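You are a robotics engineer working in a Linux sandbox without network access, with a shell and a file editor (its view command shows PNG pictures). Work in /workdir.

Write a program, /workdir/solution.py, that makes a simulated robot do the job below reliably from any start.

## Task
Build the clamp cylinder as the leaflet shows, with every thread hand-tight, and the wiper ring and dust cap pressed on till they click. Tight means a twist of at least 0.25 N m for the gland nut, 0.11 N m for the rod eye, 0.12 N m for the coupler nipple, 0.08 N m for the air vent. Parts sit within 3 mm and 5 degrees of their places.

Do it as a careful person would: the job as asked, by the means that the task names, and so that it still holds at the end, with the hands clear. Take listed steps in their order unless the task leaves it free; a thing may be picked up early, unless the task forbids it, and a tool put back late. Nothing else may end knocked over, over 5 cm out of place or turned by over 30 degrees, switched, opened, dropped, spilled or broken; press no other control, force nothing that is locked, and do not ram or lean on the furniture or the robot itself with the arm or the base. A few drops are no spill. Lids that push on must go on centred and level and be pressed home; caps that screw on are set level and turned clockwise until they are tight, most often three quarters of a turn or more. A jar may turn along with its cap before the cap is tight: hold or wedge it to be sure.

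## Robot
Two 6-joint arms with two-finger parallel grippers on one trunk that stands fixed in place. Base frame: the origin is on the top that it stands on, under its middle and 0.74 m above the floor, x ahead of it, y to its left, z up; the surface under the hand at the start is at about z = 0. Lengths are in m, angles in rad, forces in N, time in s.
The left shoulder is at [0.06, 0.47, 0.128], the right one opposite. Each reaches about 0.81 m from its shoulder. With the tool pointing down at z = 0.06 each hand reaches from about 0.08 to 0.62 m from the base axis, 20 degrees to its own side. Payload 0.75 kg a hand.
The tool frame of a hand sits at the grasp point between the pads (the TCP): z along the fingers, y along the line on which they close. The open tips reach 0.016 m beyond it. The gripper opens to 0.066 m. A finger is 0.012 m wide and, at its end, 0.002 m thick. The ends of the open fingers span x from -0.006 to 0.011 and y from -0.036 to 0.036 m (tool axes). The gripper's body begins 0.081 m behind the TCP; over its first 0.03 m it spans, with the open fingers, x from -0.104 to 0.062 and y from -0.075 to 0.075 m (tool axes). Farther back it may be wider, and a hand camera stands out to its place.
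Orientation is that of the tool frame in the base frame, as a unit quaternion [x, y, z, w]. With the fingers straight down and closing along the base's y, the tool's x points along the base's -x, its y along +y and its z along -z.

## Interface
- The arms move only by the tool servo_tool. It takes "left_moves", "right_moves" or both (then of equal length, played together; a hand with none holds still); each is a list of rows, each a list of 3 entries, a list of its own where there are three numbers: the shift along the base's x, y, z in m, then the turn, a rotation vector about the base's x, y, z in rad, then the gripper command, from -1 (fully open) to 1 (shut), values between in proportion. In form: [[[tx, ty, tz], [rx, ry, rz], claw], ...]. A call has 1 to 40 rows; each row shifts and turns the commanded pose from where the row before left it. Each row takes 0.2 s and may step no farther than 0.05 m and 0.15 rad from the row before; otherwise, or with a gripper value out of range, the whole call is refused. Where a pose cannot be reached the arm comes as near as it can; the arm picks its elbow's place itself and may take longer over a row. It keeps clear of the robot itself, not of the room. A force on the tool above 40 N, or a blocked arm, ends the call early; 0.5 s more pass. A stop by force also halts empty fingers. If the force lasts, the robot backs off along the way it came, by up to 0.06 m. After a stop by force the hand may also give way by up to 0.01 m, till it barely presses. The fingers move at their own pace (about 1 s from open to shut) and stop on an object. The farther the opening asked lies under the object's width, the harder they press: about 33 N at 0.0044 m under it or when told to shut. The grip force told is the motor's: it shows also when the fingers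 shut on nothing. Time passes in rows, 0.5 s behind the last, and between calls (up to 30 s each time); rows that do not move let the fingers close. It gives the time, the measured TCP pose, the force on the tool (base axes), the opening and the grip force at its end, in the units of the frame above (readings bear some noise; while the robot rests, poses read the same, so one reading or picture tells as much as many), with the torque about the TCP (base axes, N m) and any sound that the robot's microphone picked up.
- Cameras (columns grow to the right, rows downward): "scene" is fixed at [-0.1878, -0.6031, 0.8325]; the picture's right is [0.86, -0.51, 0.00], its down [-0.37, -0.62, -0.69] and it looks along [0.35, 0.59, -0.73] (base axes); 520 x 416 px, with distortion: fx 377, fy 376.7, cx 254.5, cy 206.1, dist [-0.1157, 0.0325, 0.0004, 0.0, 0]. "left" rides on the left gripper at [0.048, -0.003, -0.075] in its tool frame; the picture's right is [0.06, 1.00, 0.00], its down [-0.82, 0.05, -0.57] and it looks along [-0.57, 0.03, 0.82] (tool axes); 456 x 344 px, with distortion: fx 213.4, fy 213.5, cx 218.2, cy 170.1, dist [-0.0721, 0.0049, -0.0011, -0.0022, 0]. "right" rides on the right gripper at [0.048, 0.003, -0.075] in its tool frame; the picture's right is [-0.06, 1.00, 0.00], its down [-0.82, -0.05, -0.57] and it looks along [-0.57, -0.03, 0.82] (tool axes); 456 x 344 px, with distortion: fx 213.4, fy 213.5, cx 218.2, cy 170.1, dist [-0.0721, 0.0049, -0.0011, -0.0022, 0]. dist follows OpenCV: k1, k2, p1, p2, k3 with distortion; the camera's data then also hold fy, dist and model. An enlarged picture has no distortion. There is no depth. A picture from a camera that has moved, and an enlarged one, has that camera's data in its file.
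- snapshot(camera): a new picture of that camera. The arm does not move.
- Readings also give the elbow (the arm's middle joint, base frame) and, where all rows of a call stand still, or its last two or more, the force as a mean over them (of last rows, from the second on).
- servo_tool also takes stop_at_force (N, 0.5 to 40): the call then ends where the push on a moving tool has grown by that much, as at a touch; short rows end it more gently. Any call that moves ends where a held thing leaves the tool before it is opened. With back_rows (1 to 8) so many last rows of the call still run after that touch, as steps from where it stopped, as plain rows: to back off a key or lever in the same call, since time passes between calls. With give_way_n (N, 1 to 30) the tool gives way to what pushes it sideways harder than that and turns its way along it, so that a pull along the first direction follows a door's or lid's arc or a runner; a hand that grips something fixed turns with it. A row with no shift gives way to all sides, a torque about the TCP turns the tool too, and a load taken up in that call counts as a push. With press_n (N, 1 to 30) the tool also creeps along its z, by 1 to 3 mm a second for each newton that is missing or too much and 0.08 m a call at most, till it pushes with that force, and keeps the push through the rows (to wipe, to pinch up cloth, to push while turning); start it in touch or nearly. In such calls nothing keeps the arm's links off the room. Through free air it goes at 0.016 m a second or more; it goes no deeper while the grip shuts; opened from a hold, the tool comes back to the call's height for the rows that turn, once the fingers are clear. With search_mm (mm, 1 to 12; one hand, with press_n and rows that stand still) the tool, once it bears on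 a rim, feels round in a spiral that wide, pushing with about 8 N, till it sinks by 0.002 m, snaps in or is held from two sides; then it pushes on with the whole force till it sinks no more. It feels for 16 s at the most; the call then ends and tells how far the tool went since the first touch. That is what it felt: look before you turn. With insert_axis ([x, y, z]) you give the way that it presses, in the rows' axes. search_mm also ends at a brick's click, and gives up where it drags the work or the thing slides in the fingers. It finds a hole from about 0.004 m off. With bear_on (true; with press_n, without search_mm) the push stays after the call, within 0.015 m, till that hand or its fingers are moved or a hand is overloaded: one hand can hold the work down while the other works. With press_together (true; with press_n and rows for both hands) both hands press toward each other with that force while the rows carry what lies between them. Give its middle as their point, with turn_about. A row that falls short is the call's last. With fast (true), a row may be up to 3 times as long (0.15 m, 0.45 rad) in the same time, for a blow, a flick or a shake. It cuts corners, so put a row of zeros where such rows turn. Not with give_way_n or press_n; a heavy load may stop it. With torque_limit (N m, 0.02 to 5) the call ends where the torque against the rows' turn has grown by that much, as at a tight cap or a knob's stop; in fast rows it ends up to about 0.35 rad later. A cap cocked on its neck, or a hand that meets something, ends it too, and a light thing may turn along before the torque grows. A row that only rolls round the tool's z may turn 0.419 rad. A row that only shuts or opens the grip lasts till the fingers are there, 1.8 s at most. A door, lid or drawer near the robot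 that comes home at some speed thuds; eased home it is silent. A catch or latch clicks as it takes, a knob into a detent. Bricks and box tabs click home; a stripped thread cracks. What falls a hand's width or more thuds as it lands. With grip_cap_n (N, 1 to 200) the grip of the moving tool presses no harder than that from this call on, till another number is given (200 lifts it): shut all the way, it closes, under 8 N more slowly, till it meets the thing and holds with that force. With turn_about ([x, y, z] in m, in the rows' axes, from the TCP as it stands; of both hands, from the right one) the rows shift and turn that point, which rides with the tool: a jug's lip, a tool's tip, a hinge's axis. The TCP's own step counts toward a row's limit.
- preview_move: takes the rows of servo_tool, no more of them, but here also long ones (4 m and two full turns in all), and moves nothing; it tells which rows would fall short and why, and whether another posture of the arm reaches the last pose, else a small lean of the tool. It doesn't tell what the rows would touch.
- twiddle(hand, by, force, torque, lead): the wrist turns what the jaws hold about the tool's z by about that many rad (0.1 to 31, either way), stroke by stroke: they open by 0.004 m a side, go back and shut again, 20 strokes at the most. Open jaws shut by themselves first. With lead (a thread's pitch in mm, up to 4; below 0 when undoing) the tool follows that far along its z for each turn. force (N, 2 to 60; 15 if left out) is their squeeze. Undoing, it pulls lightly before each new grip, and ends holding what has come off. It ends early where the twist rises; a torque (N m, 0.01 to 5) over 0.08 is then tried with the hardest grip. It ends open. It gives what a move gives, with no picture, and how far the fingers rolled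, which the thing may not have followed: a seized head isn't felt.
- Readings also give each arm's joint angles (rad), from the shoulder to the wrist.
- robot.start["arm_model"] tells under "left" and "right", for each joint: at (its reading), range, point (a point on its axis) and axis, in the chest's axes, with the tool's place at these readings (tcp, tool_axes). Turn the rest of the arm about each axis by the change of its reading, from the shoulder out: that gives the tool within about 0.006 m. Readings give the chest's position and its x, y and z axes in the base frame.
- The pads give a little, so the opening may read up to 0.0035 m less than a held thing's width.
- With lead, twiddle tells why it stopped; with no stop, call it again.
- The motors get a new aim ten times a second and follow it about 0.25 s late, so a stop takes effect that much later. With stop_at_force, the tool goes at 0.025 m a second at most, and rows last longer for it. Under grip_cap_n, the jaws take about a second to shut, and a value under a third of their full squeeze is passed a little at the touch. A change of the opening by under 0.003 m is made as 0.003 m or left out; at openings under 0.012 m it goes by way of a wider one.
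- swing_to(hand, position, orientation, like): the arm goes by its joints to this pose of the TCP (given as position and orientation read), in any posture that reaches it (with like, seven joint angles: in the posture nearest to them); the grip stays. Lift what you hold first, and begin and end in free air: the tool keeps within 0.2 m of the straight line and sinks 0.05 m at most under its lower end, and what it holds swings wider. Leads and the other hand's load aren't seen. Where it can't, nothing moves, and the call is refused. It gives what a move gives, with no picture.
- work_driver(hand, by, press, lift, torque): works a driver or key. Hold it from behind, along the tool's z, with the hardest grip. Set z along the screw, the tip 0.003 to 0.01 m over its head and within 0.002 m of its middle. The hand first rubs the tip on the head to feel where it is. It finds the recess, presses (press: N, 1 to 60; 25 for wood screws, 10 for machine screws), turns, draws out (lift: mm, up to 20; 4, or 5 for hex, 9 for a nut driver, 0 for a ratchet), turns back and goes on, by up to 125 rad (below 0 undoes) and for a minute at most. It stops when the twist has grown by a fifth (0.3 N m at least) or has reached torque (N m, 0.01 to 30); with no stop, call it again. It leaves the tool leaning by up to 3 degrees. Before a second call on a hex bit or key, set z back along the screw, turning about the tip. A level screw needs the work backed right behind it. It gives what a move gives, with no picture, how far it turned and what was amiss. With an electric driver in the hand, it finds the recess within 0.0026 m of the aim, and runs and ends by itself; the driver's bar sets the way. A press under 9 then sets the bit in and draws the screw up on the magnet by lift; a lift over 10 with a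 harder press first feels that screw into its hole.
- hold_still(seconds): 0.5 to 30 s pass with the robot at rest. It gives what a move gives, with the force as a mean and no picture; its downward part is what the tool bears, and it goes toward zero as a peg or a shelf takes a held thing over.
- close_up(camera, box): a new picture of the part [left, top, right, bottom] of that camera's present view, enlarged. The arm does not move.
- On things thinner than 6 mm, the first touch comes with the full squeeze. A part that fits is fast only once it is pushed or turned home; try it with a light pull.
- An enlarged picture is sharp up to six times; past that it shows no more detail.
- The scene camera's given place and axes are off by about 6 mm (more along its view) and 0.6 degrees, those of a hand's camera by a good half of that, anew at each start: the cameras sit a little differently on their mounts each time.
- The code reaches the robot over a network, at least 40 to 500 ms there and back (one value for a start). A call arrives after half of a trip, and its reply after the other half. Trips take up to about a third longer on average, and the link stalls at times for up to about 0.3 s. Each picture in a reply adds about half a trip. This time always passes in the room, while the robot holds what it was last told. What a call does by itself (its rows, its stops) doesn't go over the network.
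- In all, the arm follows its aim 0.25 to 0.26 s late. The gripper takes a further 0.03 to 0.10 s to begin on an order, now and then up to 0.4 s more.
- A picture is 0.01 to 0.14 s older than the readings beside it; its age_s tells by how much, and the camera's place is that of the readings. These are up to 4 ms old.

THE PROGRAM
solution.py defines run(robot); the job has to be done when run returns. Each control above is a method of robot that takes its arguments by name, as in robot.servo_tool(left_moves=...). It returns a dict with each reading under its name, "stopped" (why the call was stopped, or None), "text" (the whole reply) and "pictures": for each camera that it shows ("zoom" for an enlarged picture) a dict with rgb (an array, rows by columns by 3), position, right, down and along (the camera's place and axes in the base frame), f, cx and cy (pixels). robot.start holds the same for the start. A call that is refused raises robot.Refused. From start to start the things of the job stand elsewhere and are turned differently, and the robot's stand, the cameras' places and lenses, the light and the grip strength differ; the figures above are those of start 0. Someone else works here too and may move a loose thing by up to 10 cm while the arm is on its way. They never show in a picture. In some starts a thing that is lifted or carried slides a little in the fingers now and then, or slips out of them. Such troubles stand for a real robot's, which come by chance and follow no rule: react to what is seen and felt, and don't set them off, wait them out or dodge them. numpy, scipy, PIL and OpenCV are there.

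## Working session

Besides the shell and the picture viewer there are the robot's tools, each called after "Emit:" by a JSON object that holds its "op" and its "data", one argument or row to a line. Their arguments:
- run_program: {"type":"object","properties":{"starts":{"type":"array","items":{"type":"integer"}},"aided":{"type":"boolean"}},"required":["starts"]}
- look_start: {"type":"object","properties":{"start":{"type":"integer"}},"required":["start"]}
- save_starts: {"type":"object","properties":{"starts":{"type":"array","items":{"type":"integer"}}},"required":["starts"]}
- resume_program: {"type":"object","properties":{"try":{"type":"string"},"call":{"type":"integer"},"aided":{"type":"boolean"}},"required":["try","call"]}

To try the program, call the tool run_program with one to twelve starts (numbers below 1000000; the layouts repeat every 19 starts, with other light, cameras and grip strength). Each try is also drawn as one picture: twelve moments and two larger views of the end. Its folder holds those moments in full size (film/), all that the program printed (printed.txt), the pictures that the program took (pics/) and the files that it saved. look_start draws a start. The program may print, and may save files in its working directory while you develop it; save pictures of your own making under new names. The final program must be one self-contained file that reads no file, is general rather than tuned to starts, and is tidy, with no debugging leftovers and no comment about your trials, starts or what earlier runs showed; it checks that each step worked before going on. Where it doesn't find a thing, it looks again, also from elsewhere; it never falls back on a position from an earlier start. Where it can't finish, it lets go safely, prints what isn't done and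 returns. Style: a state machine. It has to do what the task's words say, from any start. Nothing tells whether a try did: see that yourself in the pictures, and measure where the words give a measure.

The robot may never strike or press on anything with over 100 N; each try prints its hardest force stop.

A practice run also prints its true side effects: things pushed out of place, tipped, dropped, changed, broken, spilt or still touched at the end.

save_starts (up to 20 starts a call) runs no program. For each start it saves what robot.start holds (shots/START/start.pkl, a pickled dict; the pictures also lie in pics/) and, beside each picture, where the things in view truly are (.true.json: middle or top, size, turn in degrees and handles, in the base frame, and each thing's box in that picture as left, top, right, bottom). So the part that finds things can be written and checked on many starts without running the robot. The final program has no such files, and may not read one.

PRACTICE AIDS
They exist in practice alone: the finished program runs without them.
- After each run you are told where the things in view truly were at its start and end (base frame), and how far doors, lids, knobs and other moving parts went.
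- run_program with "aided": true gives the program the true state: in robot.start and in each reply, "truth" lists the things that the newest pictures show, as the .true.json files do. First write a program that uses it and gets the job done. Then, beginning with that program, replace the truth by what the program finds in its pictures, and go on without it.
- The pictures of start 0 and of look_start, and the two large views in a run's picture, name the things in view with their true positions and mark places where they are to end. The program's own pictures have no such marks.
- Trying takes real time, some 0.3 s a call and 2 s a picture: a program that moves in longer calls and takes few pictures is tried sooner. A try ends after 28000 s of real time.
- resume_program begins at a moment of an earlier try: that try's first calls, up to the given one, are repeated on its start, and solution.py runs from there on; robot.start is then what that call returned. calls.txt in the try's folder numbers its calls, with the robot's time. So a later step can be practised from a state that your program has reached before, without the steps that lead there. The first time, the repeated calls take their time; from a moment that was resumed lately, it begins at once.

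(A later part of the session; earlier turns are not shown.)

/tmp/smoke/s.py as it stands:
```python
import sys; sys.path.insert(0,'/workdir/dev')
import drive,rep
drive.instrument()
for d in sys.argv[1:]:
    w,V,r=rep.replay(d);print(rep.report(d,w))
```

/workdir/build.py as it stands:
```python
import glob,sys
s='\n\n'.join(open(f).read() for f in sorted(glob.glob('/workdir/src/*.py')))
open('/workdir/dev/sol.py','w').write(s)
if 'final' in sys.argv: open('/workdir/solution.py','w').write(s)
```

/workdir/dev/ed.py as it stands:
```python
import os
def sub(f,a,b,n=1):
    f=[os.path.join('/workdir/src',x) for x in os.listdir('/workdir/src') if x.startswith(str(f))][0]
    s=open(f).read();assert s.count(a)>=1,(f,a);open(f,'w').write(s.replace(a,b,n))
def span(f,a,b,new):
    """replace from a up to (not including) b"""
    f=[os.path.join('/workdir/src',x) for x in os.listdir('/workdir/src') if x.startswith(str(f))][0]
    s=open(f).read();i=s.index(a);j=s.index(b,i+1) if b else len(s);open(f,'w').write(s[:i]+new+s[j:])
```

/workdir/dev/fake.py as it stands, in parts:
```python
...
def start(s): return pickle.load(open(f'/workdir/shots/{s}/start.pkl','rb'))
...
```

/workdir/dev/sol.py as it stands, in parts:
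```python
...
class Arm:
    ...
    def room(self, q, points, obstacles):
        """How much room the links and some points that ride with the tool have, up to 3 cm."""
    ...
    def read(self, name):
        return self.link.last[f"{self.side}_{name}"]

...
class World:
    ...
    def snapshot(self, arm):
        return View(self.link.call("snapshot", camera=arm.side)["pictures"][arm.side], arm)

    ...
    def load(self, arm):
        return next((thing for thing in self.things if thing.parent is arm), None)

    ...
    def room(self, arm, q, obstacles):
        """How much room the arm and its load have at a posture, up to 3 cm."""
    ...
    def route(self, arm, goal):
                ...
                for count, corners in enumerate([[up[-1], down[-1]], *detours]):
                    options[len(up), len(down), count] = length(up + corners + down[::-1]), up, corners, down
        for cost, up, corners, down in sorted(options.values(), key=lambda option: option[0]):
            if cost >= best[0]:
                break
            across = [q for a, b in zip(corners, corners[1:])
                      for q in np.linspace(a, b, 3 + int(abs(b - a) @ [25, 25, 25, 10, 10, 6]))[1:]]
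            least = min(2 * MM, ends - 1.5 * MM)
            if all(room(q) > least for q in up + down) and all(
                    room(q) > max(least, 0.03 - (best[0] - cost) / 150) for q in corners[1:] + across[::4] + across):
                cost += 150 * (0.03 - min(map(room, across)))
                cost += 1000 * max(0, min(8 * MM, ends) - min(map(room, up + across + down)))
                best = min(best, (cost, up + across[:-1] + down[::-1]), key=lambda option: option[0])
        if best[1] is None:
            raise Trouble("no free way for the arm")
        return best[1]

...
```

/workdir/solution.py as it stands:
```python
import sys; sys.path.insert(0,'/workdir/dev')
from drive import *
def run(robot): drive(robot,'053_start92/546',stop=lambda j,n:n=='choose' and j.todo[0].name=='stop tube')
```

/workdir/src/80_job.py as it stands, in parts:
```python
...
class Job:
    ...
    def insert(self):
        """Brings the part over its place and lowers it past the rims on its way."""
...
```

```bash
cd /workdir; cat src/50_view.py src/55_calib.py
```

```text
# ---------------------------------------------------------------- pictures

# Colours as log(red / green) and log(blue / green), less those of the table.
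TINTS = {"grey": (-0.38, 0.11), "green": (-0.7, -0.25), "blue": (-0.55, 0.6), "red": (0.5, 0.03),
         "brass": (-0.1, -0.42), "wood": (-0.19, -0.16)}


class View:
    """One picture of a hand camera, free of distortion."""

    def __init__(self, picture, arm):
        rgb = np.asarray(picture["rgb"])
        self.f, self.middle = picture["f"], np.array([picture["cx"], picture["cy"]])
        self.size = np.array(rgb.shape[1::-1])
        if "dist" in picture:
            lens = np.array([[self.f, 0, self.middle[0]], [0, picture["fy"], self.middle[1]], Z])
            ideal = np.array([[self.f, 0, self.middle[0]], [0, self.f, self.middle[1]], Z])
            rgb = cv2.undistort(rgb, lens, np.array(picture["dist"], float), None, ideal)
        self.rgb = rgb
        self.tones = cv2.GaussianBlur(np.sqrt(rgb.astype(np.float32) / 255), (0, 0), 0.8)
        self.arm, self.q, self.gap = arm, arm.q_of(picture), arm.gap
        self.slopes, self.tints = {}, {}
        logs = np.log(cv2.GaussianBlur(rgb.astype(np.float32), (0, 0), 0.8) + 4)
        colour = logs[..., ::2] - logs[..., 1:2]
        reddish = (abs(colour - [0.5, -0.17]) < 0.24).all(-1) & (rgb[..., 0] > 70)
        if "dist" in picture and reddish.mean() > 0.08:
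            arm.table_colour = np.median(colour[reddish], axis=0)
        self.colour = (colour - arm.table_colour).astype(np.float32)

    @property
    def tool(self):
        return self.arm.tool_at(self.q)

    @property
    def pose(self):
        return self.tool @ self.arm.mount

    def fingers(self):
        tool = self.tool
        return [(shape, tool @ pose) for shape, pose in fingers(self.gap)]

    def project(self, points):
        seen = carry(inverse(self.pose), points)
        return seen[..., :2] / np.maximum(seen[..., 2:], 2 * MM) * self.f + self.middle

    def rays(self, pixels):
        slopes = (np.asarray(pixels, float) - self.middle) / self.f
        return np.concatenate([slopes, np.ones_like(slopes[..., :1])], -1) @ self.pose[:3, :3].T

    def on_level(self, pixels, height):
        """Where the rays through some pixels meet a level plane."""
        rays, eye = self.rays(pixels), self.pose[:3, 3]
        return eye + rays * (height - eye[2]) / np.minimum(rays[..., 2:], -1e-3)

    def pixel_size(self, point):
        return carry(inverse(self.pose), point)[2] / self.f

    def contains(self, pixels, margin=4):
        return ((pixels > margin) & (pixels < self.size - 1 - margin)).all(-1)

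    def tint(self, name):
        """How strongly each pixel shows a tint, from 0 to 1."""
        if name not in self.tints:
            if name == "table":
                strength = np.clip(2 - norm(self.colour, axis=-1) / 0.1, 0, 1)
            else:
                pure = np.array(TINTS[name])
                along = self.colour @ pure / (pure @ pure)
                aside = abs(self.colour @ [-pure[1], pure[0]]) / (pure @ pure)
                strength = np.clip((along - 0.3) / 0.45, 0, 1) \
                    * np.clip((0.65 - aside / np.maximum(along, 0.3)) / 0.25, 0, 1)
            self.tints[name] = strength.astype(np.float32)
        return self.tints[name]

    def cover(self, bodies):
        """The mask of the pixels that the bodies cover."""
        mask = np.zeros(self.size[::-1], np.uint8)
        to_camera = inverse(self.pose)
        for shape, pose in bodies:
            for solid in shape:
                points = carry(pose, solid.points)
                points = points[carry(to_camera, points)[:, 2] > 5 * MM]
                if len(points) > 2 and not solid.cut:
                    corners = self.project(points).clip(-2e4, 2e4).round().astype(np.int32)
                    cv2.fillConvexPoly(mask, cv2.convexHull(corners), 1)
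        return mask

    def outline(self, shape, pose, others=()):
        """The visible edge points of a body, with their pixels and normals."""
        eye = self.pose[:3, 3]
        spacing = max(1.2 * MM, 6 * self.pixel_size(pose[:3, 3]))
        edges = [solid.edges(carry(inverse(pose), eye), spacing) for solid in shape]
        points, directions = map(np.vstack, zip(*edges))
        points, directions = carry(pose, points), directions @ pose[:3, :3].T
        pixels = self.project(points)
        tangents = self.project(points + directions * 0.1 * MM) - pixels
        shown = self.contains(pixels)
        shown[shown] = ~hidden(points[shown], eye, [(shape, pose), *self.fingers(), *others])
        return points[shown], pixels[shown], unit(tangents[shown] @ [[0, 1], [-1, 0]])

    def find_edges(self, pixels, normals, reach):
        """The offset of the best edge along each normal, and its weight."""
        half = int(np.ceil(2 * reach)) + 3
        offsets = np.arange(-half, half + 1) * 0.5
        profiles = 0
        for aside in (-1.5, 0, 1.5):
            probes = ((pixels + aside * normals @ [[0, 1], [-1, 0]])[:, None]
                      + normals[:, None] * offsets[:, None]).astype(np.float32)
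            profiles = profiles + cv2.remap(self.tones, probes, None, cv2.INTER_LINEAR,
                                            borderMode=cv2.BORDER_REPLICATE) / 3
        slope = norm(profiles[:, 2:] - profiles[:, :-2], axis=2)
        before, here, after = slope[:, :-2], slope[:, 1:-1], slope[:, 2:]
        offsets = offsets[2:-2]
        merit = ((here >= after) & (here > before)) * np.minimum(here, 0.06) \
            * np.exp(-0.5 * (offsets / (0.6 * reach)) ** 2)
        best = np.arange(len(pixels)), merit.argmax(1)
        bow = np.minimum(before[best] - 2 * here[best] + after[best], -1e-9)
        weights = np.clip((here[best] - 0.008) / 0.03, 0, 1) * (merit[best] > 0)
        shifts = np.clip(0.25 * (before[best] - after[best]) / bow, -0.5, 0.5)
        return offsets[best[1]] + shifts, weights

    def agreement(self, pixels, normals, shifts, blur):
        """For each shift, how well the picture's edges run along an outline (up to 1)."""
        if blur not in self.slopes:
            tones = cv2.GaussianBlur(self.tones, (0, 0), blur) if blur else self.tones
            dx, dy = (cv2.Sobel(tones, cv2.CV_32F, *d) * np.hypot(1, blur) / 8 for d in ((1, 0), (0, 1)))
            self.slopes[blur] = np.dstack([(dx * dx).sum(2), (dx * dy).sum(2), (dy * dy).sum(2)])
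        probes = (shifts[:, None] + pixels).astype(np.float32)
        xx, xy, yy = np.moveaxis(cv2.remap(self.slopes[blur], probes, None, cv2.INTER_LINEAR), -1, 0)
        u, v = normals.T
        across = np.maximum(xx * u * u + 2 * xy * u * v + yy * v * v, 0)
        energy = xx + yy + 1e-9
        return ((2 * (across / energy) ** 2 - 0.75) / 1.25 * energy / (energy + 0.012 ** 2)).mean(1)

    def filling(self, tint, body, others, shifts):
        """For each shift, how well a tint fills a body's silhouette and ends there (up to 1)."""
        inside, blocked = self.cover([body]), self.cover([*self.fingers(), *others])
        width = max(2.5, 0.14 * np.sqrt(inside.sum()))
        around = cv2.distanceTransform(1 - inside, cv2.DIST_L2, 3)
        means = []
        for mask in (inside > 0, (around > 1) & (around < 1 + width)):
            pixels = np.argwhere(mask & (blocked == 0))[:, ::-1]
            if len(pixels) < 10:
                return np.zeros(len(shifts))
            pixels = pixels[np.linspace(0, len(pixels) - 1, 199).astype(int)]
            probes = (shifts[:, None] + pixels).astype(np.float32)
            means.append(cv2.remap(self.tint(tint), probes, None, cv2.INTER_NEAREST).mean(1))
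        return means[0] - means[1]


class Fit:
    """A body's pose, drawn onto the edges in a view.

    The spread tells how far the pose may be from the first guess: shifts along
    and turns about the given axes.
    """

    def __init__(self, view, shape, guess, spread, others=(), axes=np.eye(3), reach=2 * MM):
        self.view, self.pose, self.score, self.count = view, guess, 0.0, 0
        scale = max(min(view.pixel_size(carry(guess, solid.centre)) for solid in shape), 0.02 * MM)
        prior = np.kron(np.eye(2), axes.T) / np.array(spread)[:, None]
        fine = max(1.5, 0.4 * MM / scale)
        for reach in np.geomspace(max(reach / scale, 2 * fine), fine, 5):
            points, pixels, normals = view.outline(shape, self.pose, others)
            if len(points) < 12:
                self.score = 0.0
                return
            offsets, weights = view.find_edges(pixels, normals, reach)
            jacobian = self.jacobian(points, normals)
            step, drift = np.zeros(6), prior @ difference(self.pose, guess)
            for _ in range(4):
                misses = jacobian @ step - offsets
                trust = weights / (1 + (4 * misses / reach) ** 2) / (0.8 * reach) ** 2
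                self.hessian = jacobian.T @ (jacobian * trust[:, None])
                self.gradient = jacobian.T @ (trust * misses)
                change = np.linalg.solve(self.hessian + prior.T @ prior,
                                         -self.gradient - prior.T @ (drift + prior @ step))
                step += change
            self.gradient += self.hessian @ change
            self.pose = nudged(self.pose, step)
        _, pixels, normals = view.outline(shape, self.pose, others)
        self.count = len(pixels)
        if self.count:
            self.score = view.agreement(pixels, normals, np.zeros((1, 2)), 0)[0]

    def jacobian(self, points, normals):
        """How a nudge of the pose moves the edge points along their normals."""
        camera = self.view.pose
        seen = carry(inverse(camera), points)
        pulls = np.c_[normals, -(normals * seen[:, :2]).sum(1) / seen[:, 2]]
        pulls = pulls * self.view.f / seen[:, 2:] @ camera[:3, :3].T
        return np.c_[pulls, np.cross(points - self.pose[:3, 3], pulls)]
# ---------------------------------------------------------------- calibration

class Spot:
    """Where a thing stands or lies on the table, for as long as it stays there."""

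    def __init__(self, pose):
        self.pose = pose


class Sighting:
    """A fit of a thing at a spot, boiled down to a weighted measure of its pose."""

    def __init__(self, fit, spot):
        view = fit.view
        self.arm, self.q, self.camera = view.arm, view.q, view.pose
        self.spot, self.pose = spot, fit.pose
        ray = fit.pose[:3, 3] - self.camera[:3, 3]
        sway = np.vstack([np.cross(np.eye(3), ray).T, np.eye(3)]) * 0.002
        doubt = sway @ sway.T + np.diag([0.3 * MM] * 3 + [0.01] * 3) ** 2
        doubt[:3, :3] += np.outer(ray, ray) * (0.004 + 0.02 / np.sqrt(fit.count)) ** 2
        soften = np.linalg.inv(np.eye(6) + fit.hessian @ doubt)
        values, vectors = np.linalg.eigh(soften @ fit.hessian)
        keep = values > 4
        self.root = vectors.T[keep] * np.sqrt(values[keep, None])
        self.bias = vectors.T[keep] @ soften @ fit.gradient / np.sqrt(values[keep])

    def linearised(self):
        """Its weighted miss, and how that changes with joints, mount and spot."""
        tool, points, axes = self.arm.chain(self.q + self.arm.offsets)
        camera, place = tool @ self.arm.mount, self.spot.pose[:3, 3]
        points = np.vstack([points, np.tile(camera[:3, 3], (3, 1))])
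        axes = np.vstack([axes, tool[:3, :3].T])
        turning = -np.c_[np.cross(axes, place - points), axes].T
        shifting = -np.vstack([tool[:3, :3], np.zeros((3, 3))])
        change = np.c_[turning[:, :6], shifting, turning[:, 6:], np.eye(6)[:, [0, 1, 5]]]
        then = self.camera @ inverse(camera)
        miss = self.root @ difference(then @ self.spot.pose, self.pose) + self.bias
        return miss, self.root @ np.kron(np.eye(2), then[:3, :3]) @ change


def calibrate(arms, sightings, rounds=3):
    """Adjusts joint offsets, camera mounts and spots to all the sightings."""
    spots = list(dict.fromkeys(sighting.spot for sighting in sightings))
    prior = np.repeat([0.03, 3 * MM, 0.005], [6, 3, 3]) ** -2.0
    first = 12 * len(arms)
    for _ in range(rounds if sightings else 0):
        state = np.concatenate([np.r_[arm.offsets, difference(arm.mount, arm.given_mount)]
                                for arm in arms] + [np.zeros(3 * len(spots))])
        hessian = np.diag(np.r_[np.tile(prior, len(arms)), np.tile([1, 1, 10], len(spots))])
        gradient = hessian @ state
        rows = [sighting.linearised() for sighting in sightings]
        usual = max(8, 3 * np.median([miss @ miss for miss, _ in rows]))
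        for sighting, (miss, change) in zip(sightings, rows):
            which = np.r_[12 * arms.index(sighting.arm) + np.arange(12),
                          first + 3 * spots.index(sighting.spot) + np.arange(3)]
            weight = 1 / (1 + miss @ miss / usual)
            hessian[np.ix_(which, which)] += weight * change.T @ change
            gradient[which] += weight * change.T @ miss
        step = np.linalg.solve(hessian, -gradient)
        for arm, part in zip(arms, step[:first].reshape(-1, 12)):
            arm.offsets, arm.mount = arm.offsets + part[:6], nudged(arm.mount, part[6:])
        for spot, (x, y, yaw) in zip(spots, step[first:].reshape(-1, 3)):
            spot.pose = nudged(spot.pose, np.array([x, y, 0, 0, 0, yaw]))
```

```bash
cd /workdir; python3 - <<'E'
import sys; sys.path.insert(0,'dev')
from ed import *
sub(65,'''            if all(room(q) > least for q in up + down) and all(
                    room(q) > max(least, 0.03 - (best[0] - cost) / 150) for q in corners[1:] + across[::4] + across):
''','''            needed = max(least, 0.03 - (best[0] - cost) / 150)
            if all(room(q) > least for q in up + down) \\
                    and all(room(q) > needed for q in corners[1:] + across[::4] + across):
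''')
E
awk 'length>110 {print FILENAME": "FNR": "length}' src/*.py; python3 build.py final; wc solution.py; python3 -m pyflakes solution.py 2>&1 | head; cd /tmp/smoke && timeout 200 python3 s.py /workdir/runs/044_start33 2>&1 | tail -3
```

```text
src/80_job.py: 179: 113
 2071 12174 98938 solution.py
python3.13: No module named pyflakes
body:6/1.12 hold:9/1.16 vent:8/1.07 nipp:11/0.88 cap:8/1.11 rod:7/1.27 tube:5/1.15 spri:5/1.15 bush:6/1.13 seal:4/1.13 nut:9/1.15 ring:7/1.02 eye:11/1.03
```

Emit:
{"op": "run_program", "data": {
  "starts": [100,101,102,103,104,105,106,107,108,109]
}}

```text
start 100: the program ran to its end; ended at 1537 s after 1008 calls; force stops 0; side effects: none; picture: runs/055_start100/film.png
truly, at the start (base frame, m): cylinder body middle [0.011, 0.162, 0.056], turned 91.0 degrees; piston rod middle [0.141, -0.067, 0.08], turned 33.0 degrees; stop tube middle [0.246, 0.298, 0.015], turned 112.0 degrees; return spring middle [0.114, 0.132, 0.027], turned -107.0 degrees; guide bush middle [0.259, 0.187, 0.011], turned 72.0 degrees; rod seal middle [0.191, 0.067, 0.004], turned 56.0 degrees; coupler nipple middle [0.267, -0.365, 0.011], turned 154.0 degrees; air vent middle [0.207, -0.365, 0.009], turned -77.0 degrees; dust cap middle [0.206, -0.08, 0.011], turned -141.0 degrees; gland nut middle [0.304, -0.148, 0.02], turned 95.0 degrees; wiper ring middle [0.015, -0.226, 0.006], turned 162.0 degrees; rod eye middle [0.221, -0.225, 0.011], turned 90.0 degrees; leaflet middle [0.479, 0.089, 0.133], turned -97.0 degrees; fitting holder middle [0.1, -0.225, 0.01], turned -90.0 degrees
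truly, at the end (base frame, m): cylinder body middle [0.011, 0.165, 0.056], turned 89.0 degrees; piston rod middle [0.01, 0.154, 0.104], turned -102.0 degrees; stop tube middle [0.01, 0.153, 0.059], turned -65.0 degrees; return spring middle [0.01, 0.153, 0.071], turned 90.0 degrees; guide bush middle [0.01, 0.154, 0.109], turned 59.0 degrees; rod seal middle [0.01, 0.154, 0.124], turned -101.0 degrees; air vent middle [0.01, 0.094, 0.095], turned 13.0 degrees; dust cap middle [0.011, 0.228, 0.078], turned 152.0 degrees; gland nut middle [0.011, 0.154, 0.119], turned -113.0 degrees; wiper ring middle [0.011, 0.154, 0.139], turned 148.0 degrees; rod eye middle [0.01, 0.154, 0.195], turned -90.0 degrees; fitting holder middle [0.1, -0.225, 0.01], turned -90.0 degrees
The cylinder is built.

start 101: the program ran to its end; ended at 1542 s after 889 calls; force stops 0; side effects: none; picture: runs/055_start101/film.png
truly, at the start (base frame, m): cylinder body middle [0.274, -0.076, 0.056], turned 122.0 degrees; piston rod middle [0.044, 0.328, 0.08], turned -54.0 degrees; stop tube middle [0.085, 0.16, 0.015], turned 82.0 degrees; return spring middle [0.153, 0.185, 0.027], turned -119.0 degrees; guide bush middle [0.23, 0.213, 0.011], turned 89.0 degrees; rod seal middle [0.15, 0.071, 0.004], turned -134.0 degrees; coupler nipple middle [0.137, -0.262, 0.012], turned -179.0 degrees; air vent middle [0.132, 0.013, 0.009], turned -70.0 degrees; dust cap middle [0.073, -0.156, 0.011], turned -161.0 degrees; gland nut middle [0.193, -0.345, 0.02], turned 13.0 degrees; wiper ring middle [0.005, -0.276, 0.006], turned 90.0 degrees; rod eye middle [0.258, -0.244, 0.011], turned 11.0 degrees; leaflet middle [0.478, 0.107, 0.133], turned -88.0 degrees; fitting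 holder middle [0.099, -0.258, 0.01], turned -90.0 degrees
truly, at the end (base frame, m): cylinder body middle [0.275, -0.078, 0.056], turned 121.0 degrees; piston rod middle [0.281, -0.087, 0.104], turned -18.0 degrees; stop tube middle [0.281, -0.087, 0.059], turned -20.0 degrees; return spring middle [0.281, -0.086, 0.071], turned 31.0 degrees; rod seal middle [0.281, -0.088, 0.124], turned 94.0 degrees; coupler nipple middle [0.242, -0.025, 0.063], turned -121.0 degrees; air vent middle [0.312, -0.139, 0.095], turned 103.0 degrees; dust cap middle [0.242, -0.025, 0.076], turned -161.0 degrees; gland nut middle [0.28, -0.088, 0.119], turned -173.0 degrees; wiper ring middle [0.28, -0.088, 0.139], turned 4.0 degrees; rod eye middle [0.281, -0.087, 0.195], turned -57.0 degrees; fitting holder middle [0.097, -0.258, 0.01], turned -90.0 degrees
pick: the wiper ring is not where it was
The cylinder is built.

start 102: the program ran to its end; ended at 1499 s after 841 calls; force stops 0; side effects: none; picture: runs/055_start102/film.png
truly, at the start (base frame, m): cylinder body middle [0.186, -0.061, 0.056], turned -104.0 degrees; piston rod middle [0.272, 0.357, 0.08], turned 119.0 degrees; stop tube middle [0.16, 0.339, 0.015], turned 101.0 degrees; return spring middle [0.1, 0.261, 0.027], turned 24.0 degrees; guide bush middle [0.265, 0.161, 0.011], turned 42.0 degrees; rod seal middle [0.133, 0.094, 0.004], turned -10.0 degrees; coupler nipple middle [0.252, -0.191, 0.011], turned -166.0 degrees; air vent middle [0.214, -0.215, 0.009], turned 73.0 degrees; dust cap middle [0.085, -0.054, 0.011], turned -147.0 degrees; gland nut middle [0.292, -0.079, 0.02], turned -81.0 degrees; wiper ring middle [0.131, -0.334, 0.006], turned -141.0 degrees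; rod eye middle [0.004, -0.151, 0.011], turned -95.0 degrees; leaflet middle [0.498, 0.169, 0.133], turned -94.0 degrees; fitting holder middle [0.1, -0.225, 0.01], turned -90.0 degrees
truly, at the end (base frame, m): cylinder body middle [0.186, -0.063, 0.056], turned -104.0 degrees; piston rod middle [0.189, -0.052, 0.104], turned -105.0 degrees; return spring middle [0.188, -0.051, 0.071], turned 44.0 degrees; rod seal middle [0.189, -0.052, 0.124], turned 168.0 degrees; coupler nipple middle [0.171, -0.123, 0.063], turned 120.0 degrees; air vent middle [0.204, 0.007, 0.095], turned 119.0 degrees; dust cap middle [0.171, -0.123, 0.076], turned -178.0 degrees; gland nut middle [0.189, -0.052, 0.119], turned 136.0 degrees; wiper ring middle [0.189, -0.052, 0.139], turned -123.0 degrees; rod eye middle [0.189, -0.052, 0.195], turned 76.0 degrees; leaflet middle [0.498, 0.169, 0.133], turned -94.0 degrees; fitting holder middle [0.1, -0.225, 0.01], turned -90.0 degrees
pick: the air vent is not where it was
The cylinder is built.

start 103: the program ran to its end; ended at 1599 s after 734 calls; force stops 0; side effects: none; picture: runs/055_start103/film.png
truly, at the start (base frame, m): cylinder body middle [0.072, 0.209, 0.056], turned -118.0 degrees; piston rod middle [0.185, 0.173, 0.08], turned 6.0 degrees; stop tube middle [0.363, 0.08, 0.015], turned 110.0 degrees; return spring middle [0.289, 0.327, 0.027], turned 108.0 degrees; guide bush middle [0.201, 0.289, 0.011], turned -7.0 degrees; rod seal middle [0.252, 0.126, 0.004], turned 21.0 degrees; coupler nipple middle [0.292, -0.177, 0.011], turned 103.0 degrees; air vent middle [0.239, -0.22, 0.009], turned -103.0 degrees; dust cap middle [0.159, 0.05, 0.011], turned -138.0 degrees; gland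 nut middle [0.165, -0.05, 0.02], turned -95.0 degrees; wiper ring middle [0.362, -0.179, 0.006], turned -91.0 degrees; rod eye middle [0.035, -0.144, 0.011], turned 164.0 degrees; leaflet middle [0.463, 0.33, 0.133], turned -91.0 degrees
truly, at the end (base frame, m): cylinder body middle [0.071, 0.211, 0.056], turned -119.0 degrees; piston rod middle [0.077, 0.222, 0.104], turned -41.0 degrees; coupler nipple middle [0.041, 0.157, 0.063], turned 11.0 degrees; air vent middle [0.106, 0.274, 0.095], turned 22.0 degrees; dust cap middle [0.041, 0.157, 0.076], turned -151.0 degrees; gland nut middle [0.077, 0.221, 0.119], turned 46.0 degrees; wiper ring middle [0.077, 0.221, 0.139], turned -76.0 degrees; rod eye middle [0.077, 0.222, 0.195], turned 62.0 degrees; leaflet middle [0.463, 0.33, 0.133], turned -91.0 degrees
The cylinder is built.

start 104: the program ran to its end; ended at 1516 s after 834 calls; force stops 0; side effects: none; picture: runs/055_start104/film.png
truly, at the start (base frame, m): cylinder body middle [0.252, 0.004, 0.056], turned 139.0 degrees; piston rod middle [0.253, 0.194, 0.08], turned -160.0 degrees; stop tube middle [0.31, 0.168, 0.015], turned -113.0 degrees; return spring middle [0.221, 0.441, 0.027], turned 87.0 degrees; guide bush middle [0.162, 0.14, 0.011], turned 156.0 degrees; rod seal middle [0.363, 0.127, 0.004], turned 114.0 degrees; coupler nipple middle [0.042, -0.081, 0.011], turned 0.0 degrees; air vent middle [0.163, -0.313, 0.009], turned -154.0 degrees; dust cap middle [0.267, -0.279, 0.011], turned 172.0 degrees; gland nut middle [0.317, -0.152, 0.02], turned -37.0 degrees; wiper ring middle [0.263, -0.367, 0.006], turned 65.0 degrees; rod eye middle [0.336, -0.276, 0.011], turned -19.0 degrees; leaflet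 middle [0.503, 0.3, 0.133], turned -90.0 degrees; fitting holder middle [0.1, -0.175, 0.01], turned -90.0 degrees
truly, at the end (base frame, m): cylinder body middle [0.252, 0.003, 0.056], turned 138.0 degrees; piston rod middle [0.261, -0.004, 0.104], turned -34.0 degrees; guide bush middle [0.261, -0.005, 0.109], turned -87.0 degrees; coupler nipple middle [0.206, 0.045, 0.063], turned 45.0 degrees; air vent middle [0.305, -0.045, 0.095], turned 164.0 degrees; dust cap middle [0.206, 0.045, 0.076], turned -159.0 degrees; gland nut middle [0.261, -0.005, 0.119], turned 135.0 degrees; wiper ring middle [0.261, -0.005, 0.139], turned 96.0 degrees; rod eye middle [0.261, -0.004, 0.195], turned -41.0 degrees; leaflet middle [0.503, 0.3, 0.133], turned -90.0 degrees
The cylinder is built.

start 105: the program ran to its end; ended at 1506 s after 954 calls; force stops 0; side effects: none; picture: runs/055_start105/film.png
truly, at the start (base frame, m): cylinder body middle [0.217, 0.006, 0.056], turned -90.0 degrees; piston rod middle [0.222, 0.146, 0.08], turned 176.0 degrees; return spring middle [0.172, 0.371, 0.027], turned 107.0 degrees; guide bush middle [0.299, -0.05, 0.011], turned 89.0 degrees; rod seal middle [0.121, -0.048, 0.004], turned 141.0 degrees; coupler nipple middle [0.096, -0.103, 0.011], turned 107.0 degrees; air vent middle [0.273, -0.387, 0.009], turned 112.0 degrees; dust cap middle [0.317, -0.176, 0.011], turned -98.0 degrees; gland nut middle [0.13, -0.338, 0.02], turned 80.0 degrees; wiper ring middle [0.226, -0.198, 0.006], turned 82.0 degrees; rod eye middle [0.233, -0.125, 0.011], turned -57.0 degrees; leaflet middle [0.453, 0.107, 0.133], turned -95.0 degrees; fitting holder middle [0.1, -0.225, 0.01], turned -90.0 degrees
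truly, at the end (base frame, m): cylinder body middle [0.218, 0.005, 0.056], turned -91.0 degrees; piston rod middle [0.219, 0.017, 0.104], turned -22.0 degrees; stop tube middle [0.218, 0.017, 0.059], turned -64.0 degrees; rod seal middle [0.219, 0.017, 0.124], turned -64.0 degrees; coupler nipple middle [0.217, -0.057, 0.063], turned 118.0 degrees; air vent middle [0.219, 0.077, 0.095], turned -152.0 degrees; dust cap middle [0.217, -0.057, 0.076], turned -95.0 degrees; gland nut middle [0.218, 0.017, 0.119], turned 110.0 degrees; wiper ring middle [0.218, 0.017, 0.139], turned 147.0 degrees; rod eye middle [0.219, 0.017, 0.195], turned -91.0 degrees; fitting holder middle [0.1, -0.225, 0.01], turned -90.0 degrees; leaflet middle [0.453, 0.107, 0.133], turned -95.0 degrees
regrip: the hand cannot get at the gland nut
The cylinder is built.

start 106: the program ran to its end; ended at 1474 s after 934 calls; force stops 0; side effects: none; picture: runs/055_start106/film.png
truly, at the start (base frame, m): cylinder body middle [0.085, -0.115, 0.056], turned 11.0 degrees; piston rod middle [0.201, 0.15, 0.08], turned 157.0 degrees; stop tube middle [-0.034, 0.263, 0.015], turned -55.0 degrees; return spring middle [0.28, 0.207, 0.027], turned -59.0 degrees; guide bush middle [-0.007, 0.153, 0.011], turned 108.0 degrees; rod seal middle [0.113, 0.236, 0.004], turned 63.0 degrees; coupler nipple middle [0.251, -0.124, 0.011], turned -59.0 degrees; air vent middle [0.014, -0.344, 0.009], turned 100.0 degrees; dust cap middle [0.083, -0.346, 0.011], turned 6.0 degrees; gland nut middle [0.142, -0.218, 0.02], turned 11.0 degrees; wiper ring middle [0.101, 0.06, 0.006], turned -119.0 degrees; rod eye middle [0.322, -0.173, 0.011], turned 91.0 degrees; leaflet middle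 [0.449, 0.12, 0.133], turned -86.0 degrees; fitting holder middle [-0.005, -0.279, 0.01], turned -108.0 degrees
truly, at the end (base frame, m): cylinder body middle [0.084, -0.113, 0.056], turned 9.0 degrees; piston rod middle [0.072, -0.115, 0.104], turned 107.0 degrees; return spring middle [0.071, -0.116, 0.071], turned -117.0 degrees; rod seal middle [0.073, -0.115, 0.124], turned 15.0 degrees; coupler nipple middle [0.146, -0.104, 0.063], turned 179.0 degrees; air vent middle [0.013, -0.124, 0.095], turned -48.0 degrees; dust cap middle [0.146, -0.104, 0.076], turned 20.0 degrees; gland nut middle [0.073, -0.115, 0.119], turned -177.0 degrees; wiper ring middle [0.073, -0.115, 0.139], turned -90.0 degrees; rod eye middle [0.072, -0.115, 0.195], turned -170.0 degrees; leaflet middle [0.449, 0.12, 0.133], turned -86.0 degrees
pick: something is in the hand's way
The cylinder is built.

start 107: the program ran to its end; ended at 1566 s after 770 calls; force stops 0; side effects: none; picture: runs/055_start107/film.png
truly, at the start (base frame, m): cylinder body middle [0.128, -0.014, 0.056], turned -97.0 degrees; piston rod middle [0.282, -0.133, 0.08], turned 56.0 degrees; stop tube middle [0.318, 0.03, 0.015], turned -104.0 degrees; return spring middle [0.145, 0.223, 0.027], turned -163.0 degrees; guide bush middle [0.056, 0.257, 0.011], turned 128.0 degrees; rod seal middle [0.247, 0.088, 0.004], turned -54.0 degrees; coupler nipple middle [0.038, -0.087, 0.011], turned 79.0 degrees; air vent middle [0.143, -0.192, 0.009], turned 30.0 degrees; dust cap middle [-0.046, -0.316, 0.011], turned -22.0 degrees; gland nut middle [0.232, 0.011, 0.02], turned -53.0 degrees; wiper ring middle [0.282, -0.233, 0.006], turned -9.0 degrees; rod eye middle [-0.045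, -0.238, 0.011], turned 103.0 degrees; leaflet middle [0.461, 0.135, 0.133], turned -90.0 degrees; fitting holder middle [0.05, -0.275, 0.01], turned -90.0 degrees
truly, at the end (base frame, m): cylinder body middle [0.128, -0.016, 0.056], turned -97.0 degrees; piston rod middle [0.129, -0.004, 0.104], turned -86.0 degrees; return spring middle [0.128, -0.004, 0.071], turned 156.0 degrees; guide bush middle [0.129, -0.005, 0.109], turned 146.0 degrees; rod seal middle [0.129, -0.004, 0.124], turned 67.0 degrees; coupler nipple middle [0.12, -0.078, 0.063], turned -119.0 degrees; air vent middle [0.136, 0.055, 0.095], turned 1.0 degrees; dust cap middle [0.12, -0.078, 0.076], turned -63.0 degrees; gland nut middle [0.129, -0.004, 0.119], turned 135.0 degrees; wiper ring middle [0.129, -0.004, 0.139], turned 29.0 degrees; rod eye middle [0.129, -0.004, 0.195], turned -96.0 degrees; leaflet middle [0.461, 0.135, 0.133], turned -90.0 degrees; fitting holder middle [0.05, -0.275, 0.01], turned -90.0 degrees
pick: the return spring is not where it was
The cylinder is built.

start 108: the program ran to its end; ended at 1230 s after 775 calls; force stops 0; side effects: none; picture: runs/055_start108/film.png
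truly, at the start (base frame, m): cylinder body middle [0.213, -0.006, 0.056], turned 180.0 degrees; piston rod middle [0.277, 0.096, 0.08], turned 48.0 degrees; stop tube middle [0.199, 0.459, 0.015], turned 110.0 degrees; return spring middle [0.072, 0.093, 0.027], turned -47.0 degrees; guide bush middle [0.001, 0.095, 0.011], turned -156.0 degrees; rod seal middle [0.199, 0.193, 0.004], turned -24.0 degrees; coupler nipple middle [0.077, 0.158, 0.011], turned 133.0 degrees; air vent middle [0.254, -0.271, 0.009], turned -154.0 degrees; dust cap middle [0.302, -0.263, 0.011], turned -76.0 degrees; gland nut middle [0.162, -0.136, 0.02], turned 151.0 degrees; wiper ring middle [0.19, -0.23, 0.006], turned 4.0 degrees; rod eye middle [0.128, -0.233, 0.011], turned 98.0 degrees; leaflet middle [0.438, 0.256, 0.133], turned -96.0 degrees; fitting holder middle [0.05, -0.175, 0.01], turned -90.0 degrees
truly, at the end (base frame, m): cylinder body middle [0.215, -0.013, 0.056], turned 175.0 degrees; piston rod middle [0.226, -0.014, 0.104], turned -75.0 degrees; return spring middle [0.227, -0.014, 0.071], turned -105.0 degrees; guide bush middle [0.226, -0.014, 0.109], turned -114.0 degrees; rod seal middle [0.226, -0.015, 0.124], turned 123.0 degrees; coupler nipple middle [0.152, -0.007, 0.063], turned 89.0 degrees; air vent middle [0.286, -0.02, 0.095], turned 100.0 degrees; dust cap middle [0.152, -0.007, 0.076], turned -52.0 degrees; gland nut middle [0.226, -0.014, 0.119], turned -28.0 degrees; wiper ring middle [0.226, -0.014, 0.139], turned 61.0 degrees; rod eye middle [0.226, -0.014, 0.195], turned -3.0 degrees; leaflet middle [0.438, 0.256, 0.133], turned -96.0 degrees
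The cylinder is built.

start 109: the program ran to its end; ended at 1508 s after 828 calls; force stops 0; side effects: none; picture: runs/055_start109/film.png
truly, at the start (base frame, m): cylinder body middle [0.272, 0.081, 0.056], turned 158.0 degrees; piston rod middle [0.297, -0.066, 0.08], turned 75.0 degrees; stop tube middle [0.178, 0.282, 0.015], turned 148.0 degrees; return spring middle [0.316, 0.212, 0.027], turned 153.0 degrees; guide bush middle [0.119, 0.187, 0.011], turned -7.0 degrees; coupler nipple middle [0.008, -0.275, 0.011], turned -107.0 degrees; air vent middle [0.088, -0.08, 0.009], turned 7.0 degrees; dust cap middle [0.133, -0.067, 0.011], turned 21.0 degrees; gland nut middle [0.246, -0.206, 0.02], turned 146.0 degrees; wiper ring middle [0.14, 0.001, 0.006], turned -73.0 degrees; rod eye middle [0.219, -0.311, 0.011], turned -75.0 degrees; leaflet middle [0.51, 0.231, 0.133], turned -94.0 degrees; fitting holder middle [0.1, -0.225, 0.01], turned -90.0 degrees
truly, at the end (base frame, m): cylinder body middle [0.272, 0.084, 0.056], turned 159.0 degrees; piston rod middle [0.282, 0.08, 0.104], turned 95.0 degrees; guide bush middle [0.282, 0.08, 0.109], turned 40.0 degrees; rod seal middle [0.282, 0.081, 0.124], turned -64.0 degrees; coupler nipple middle [0.213, 0.106, 0.063], turned -73.0 degrees; air vent middle [0.338, 0.059, 0.095], turned 104.0 degrees; dust cap middle [0.213, 0.106, 0.076], turned 36.0 degrees; gland nut middle [0.282, 0.08, 0.119], turned 12.0 degrees; wiper ring middle [0.282, 0.08, 0.139], turned -44.0 degrees; rod eye middle [0.282, 0.08, 0.195], turned -19.0 degrees; leaflet middle [0.51, 0.231, 0.133], turned -94.0 degrees; fitting holder middle [0.1, -0.225, 0.01], turned -90.0 degrees
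pick: stopped in row 7 (left hand): the held thing left the tool; the commanded pose is now the measured one
The cylinder is built.
```

```bash
cd /workdir; ls runs/055_start100 runs/055_start100/pics | head -30; wc runs/055_start100/calls.txt; head -c 1500 runs/055_start100/calls.txt; cat runs/055_start100/printed.txt
```

```text
runs/055_start100:
calls.txt
film
film.png
pics
printed.txt
solution.py

runs/055_start100/pics:
000_left.json
000_left.png
000_right.json
000_right.png
000_scene.json
000_scene.png
005_left.json
005_left.png
006_zoom.json
006_zoom.png
009_left.json
009_left.png
010_zoom.json
010_zoom.png
011_zoom.json
011_zoom.png
012_zoom.json
012_zoom.png
013_zoom.json
013_zoom.png
014_zoom.json
 1008  4032 22940 runs/055_start100/calls.txt
1 4.2 s servo_tool
2 8.2 s servo_tool
3 11.7 s servo_tool
4 11.8 s snapshot
5 11.9 s close_up
6 16.0 s servo_tool
7 16.1 s snapshot
8 16.3 s close_up
9 17.3 s close_up
10 18.9 s close_up
11 19.3 s close_up
12 19.5 s close_up
13 22.9 s servo_tool
14 23.0 s snapshot
15 23.1 s close_up
16 24.5 s close_up
17 26.1 s close_up
18 27.7 s close_up
19 29.1 s close_up
20 30.4 s close_up
21 31.1 s close_up
22 32.0 s close_up
23 32.3 s close_up
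24 32.8 s close_up
25 35.7 s servo_tool
26 35.8 s snapshot
27 36.0 s close_up
28 37.4 s close_up
29 39.0 s close_up
30 44.2 s servo_tool
31 44.2 s snapshot
32 44.9 s close_up
33 45.8 s close_up
34 49.2 s servo_tool
35 49.3 s snapshot
36 52.9 s servo_tool
37 53.0 s snapshot
38 62.5 s servo_tool
39 64.2 s servo_tool
40 64.3 s snapshot
41 67.5 s servo_tool
42 67.6 s snapshot
43 73.9 s servo_tool
44 76.6 s servo_tool
45 76.7 s snapshot
46 80.2 s servo_tool
47 80.4 s snapshot
48 83.9 s servo_tool
49 84.0 s snapshot
50 93.9 s servo_tool
51 94.0 s snapshot
52 97.4 s servo_tool
53 97.5 s snapshot
54 101.0 s servo_tool
55 101.1 s snapshot
56 104.8 s servo_tool
57 104.9 s snapshot
58 107.7 s servo_tool
59 107.8 s snapshot
60 111.7 s servo_tool
61 111.8 s snapshot
62 121.5 s servo_tool
63 121.6 s close_up
64 123.4 s servo_tool
65 124.4 s servo_tool
66 125.2 s servo_tool
67 126.2 s servo_tool
68 128.4 s servo_tool
69 128.5 s close_up
70 134.7 s servo_tool
71 134.8 s close_up
72 136.2 s servo_tool
73 137.2 s servo_tool
74 138.0 s servo_tool
75 138.8 s servo_tooThe cylinder is built.
```

View /workdir/runs/055_start100/film.png

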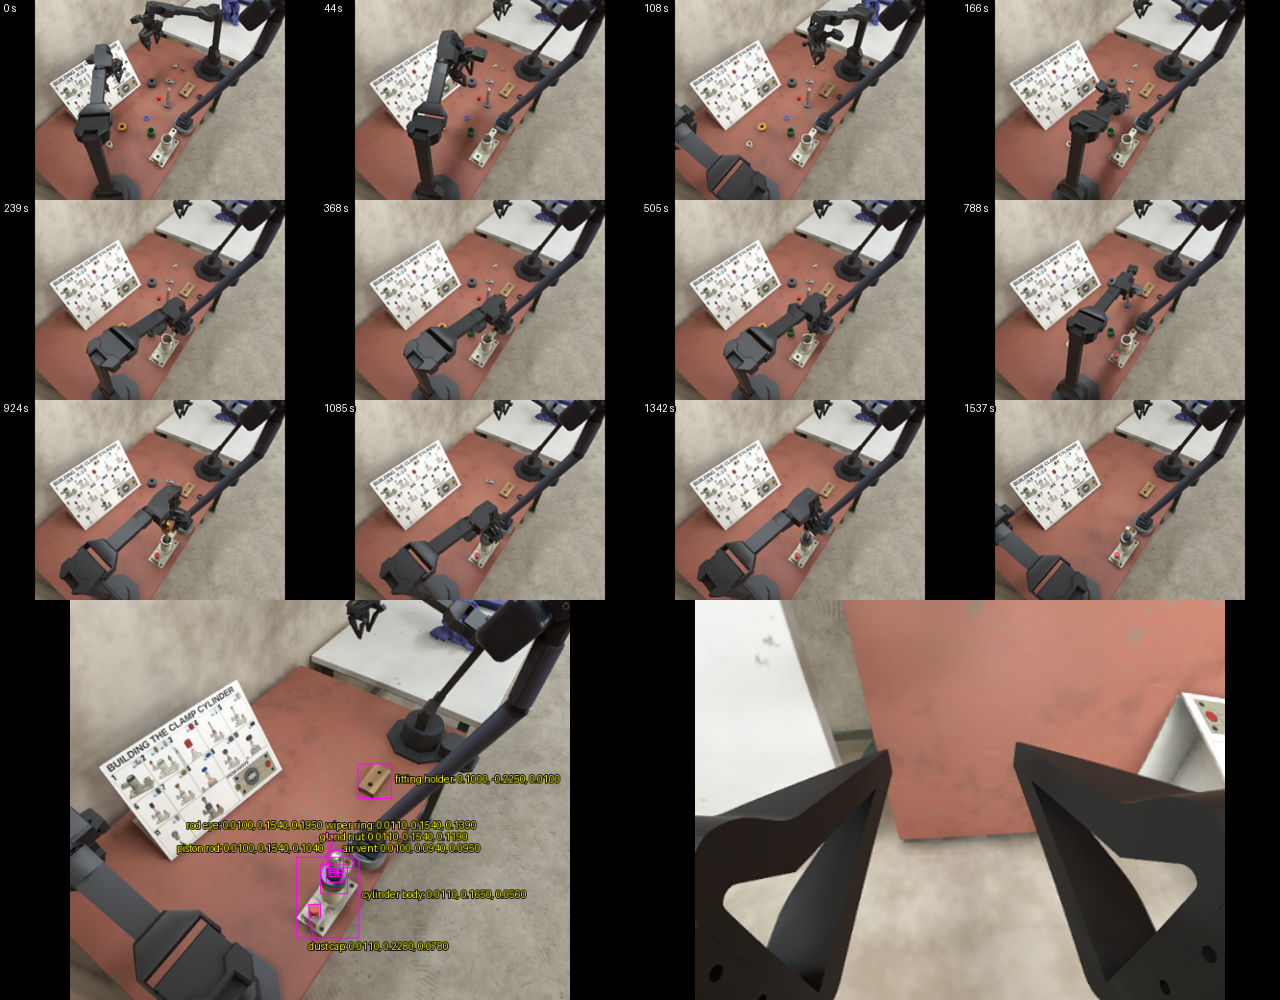

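```bash
cd /workdir; python3 - <<'E'
import glob,json
L=open('runs/055_start100/calls.txt').read().splitlines()
print(' '.join(l.split()[0]+':'+l.split()[1] for l in L if 'close_up' in l and 60<int(l.split()[0])<620))
fs=sorted(glob.glob('runs/055_start100/pics/*.json'))
print(len(fs),fs[-3:]);print(json.load(open(fs[40])))
E
```

```text
63:121.6 69:128.5 71:134.8 80:144.3 83:155.8 93:165.9 95:174.2 104:183.1 106:186.8 112:193.5 114:201.9 115:202.2 127:218.1 128:219.1 139:233.3 140:234.3 152:248.8 153:249.8 166:265.1 167:266.1 176:277.0 177:278.0 186:288.9 187:289.7 196:300.6 197:301.4 206:312.8 207:313.7 220:328.0 221:328.9 230:341.1 231:342.0 240:352.1 241:353.1 251:365.3 252:366.2 261:378.7 262:379.7 271:392.0 272:393.0 281:406.4 282:407.4 292:420.9 293:421.9 303:436.0 304:436.9 313:449.6 314:450.6 323:462.5 324:463.3 335:478.3 336:479.3 346:491.7 347:492.7 357:506.3 358:507.3 367:519.6 368:520.6 379:535.9 380:537.0 393:550.8 394:551.7 397:563.3 403:570.1 405:577.9 415:588.0 418:599.3 424:606.2 426:612.9 427:613.1 435:634.5 436:635.1 449:663.1 450:663.7 459:687.8 460:688.5 469:709.6 470:710.2 483:737.4 484:738.2 486:747.4 492:755.1 494:760.7 495:760.9 505:775.7 506:776.6 508:782.1 515:791.5 517:795.9 525:804.8 527:807.8 533:815.5 535:819.3 536:819.7 547:834.5 548:835.2 550:840.0 556:846.8 558:853.4 559:853.6 574:871.1 575:871.9 577:875.8 584:883.4 586:887.0 587:887.2 602:905.2 603:905.9 605:911.1 611:918.2 613:924.5 614:924.8
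216 ['runs/055_start100/pics/980_zoom.json', 'runs/055_start100/pics/990_zoom.json', 'runs/055_start100/pics/991_zoom.json']
{'position': [0.1874, -0.093, 0.3845], 'right': [0.6671, -0.745, -0.0023], 'down': [-0.61, -0.5479, 0.5725], 'along': [-0.4277, -0.3805, -0.8199], 'f': 213.4, 'cx': 218.2, 'cy': 170.1, 'fy': 213.5, 'dist': [-0.0721, 0.0049, -0.0011, -0.0022, 0], 'model': 'radial', 'age_s': 0.048}
```

```bash
cd /workdir; cp solution.py dev/final_055.py; cat > solution.py <<'E'
def run(robot):
    print([(t.get('name'),t.get('middle')) for t in robot.start.get('truth',[])])
    for cam in ('left','scene'):
        r=robot.snapshot(camera=cam); print(r.get('truth'))
E
cd runs/055_start100/pics; ls | grep png | tr '\n' ' '
```

```text
000_left.png 000_right.png 000_scene.png 005_left.png 006_zoom.png 009_left.png 010_zoom.png 011_zoom.png 012_zoom.png 013_zoom.png 014_zoom.png 017_left.png 018_zoom.png 019_zoom.png 020_zoom.png 021_zoom.png 022_zoom.png 024_zoom.png 025_zoom.png 026_zoom.png 027_zoom.png 028_zoom.png 031_left.png 032_zoom.png 033_zoom.png 034_zoom.png 037_left.png 038_zoom.png 039_zoom.png 042_left.png 044_left.png 048_left.png 051_left.png 055_right.png 058_right.png 060_right.png 063_right.png 065_right.png 068_right.png 070_right.png 073_right.png 075_right.png 078_zoom.png 085_zoom.png 087_zoom.png 098_zoom.png 1003_zoom.png 1004_zoom.png 1029_zoom.png 102_zoom.png 1030_zoom.png 1055_zoom.png 1056_zoom.png 1066_zoom.png 1067_zoom.png 113_zoom.png 115_zoom.png 125_zoom.png 128_zoom.png 134_zoom.png 137_zoom.png 138_zoom.png 151_zoom.png 152_zoom.png 164_zoom.png 165_zoom.png 178_zoom.png 179_zoom.png 193_zoom.png 194_zoom.png 204_zoom.png 205_zoom.png 215_zoom.png 216_zoom.png 226_zoom.png 227_zoom.png 237_zoom.png 238_zoom.png 251_zoom.png 252_zoom.png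 262_zoom.png 263_zoom.png 273_zoom.png 274_zoom.png 284_zoom.png 285_zoom.png 295_zoom.png 296_zoom.png 306_zoom.png 307_zoom.png 316_zoom.png 317_zoom.png 328_zoom.png 329_zoom.png 340_zoom.png 341_zoom.png 350_zoom.png 351_zoom.png 361_zoom.png 362_zoom.png 373_zoom.png 374_zoom.png 385_zoom.png 386_zoom.png 397_zoom.png 398_zoom.png 407_zoom.png 408_zoom.png 420_zoom.png 421_zoom.png 434_zoom.png 435_zoom.png 439_zoom.png 445_zoom.png 447_zoom.png 457_zoom.png 461_zoom.png 467_zoom.png 469_zoom.png 470_zoom.png 479_zoom.png 480_zoom.png 494_zoom.png 495_zoom.png 504_zoom.png 505_zoom.png 515_zoom.png 516_zoom.png 529_zoom.png 530_zoom.png 533_zoom.png 539_zoom.png 541_zoom.png 542_zoom.png 552_zoom.png 553_zoom.png 555_zoom.png 563_zoom.png 565_zoom.png 573_zoom.png 575_zoom.png 581_zoom.png 583_zoom.png 584_zoom.png 596_zoom.png 597_zoom.png 599_zoom.png 605_zoom.png 607_zoom.png 608_zoom.png 623_zoom.png 624_zoom.png 627_zoom.png 634_zoom.png 636_zoom.png 637_zoom.png 652_zoom.png 653_zoom.png 655_zoom.png 661_zoom.png 664_zoom.png 665_zoom.png 684_zoom.png 685_zoom.png 687_zoom.png 698_zoom.png 700_zoom.png 701_zoom.png 719_zoom.png 720_zoom.png 723_zoom.png 730_zoom.png 732_zoom.png 741_zoom.png 745_zoom.png 752_zoom.png 754_zoom.png 755_zoom.png 781_zoom.png 782_zoom.png 794_zoom.png 795_zoom.png 804_zoom.png 805_zoom.png 816_zoom.png 817_zoom.png 829_zoom.png 830_zoom.png 833_zoom.png 839_zoom.png 841_zoom.png 850_zoom.png 853_zoom.png 863_zoom.png 865_zoom.png 866_zoom.png 895_zoom.png 896_zoom.png 900_zoom.png 906_zoom.png 908_zoom.png 917_zoom.png 920_zoom.png 927_zoom.png 929_zoom.png 930_zoom.png 945_zoom.png 946_zoom.png 956_zoom.png 957_zoom.png 967_zoom.png 968_zoom.png 979_zoom.png 980_zoom.png 990_zoom.png 991_zoom.png 
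```

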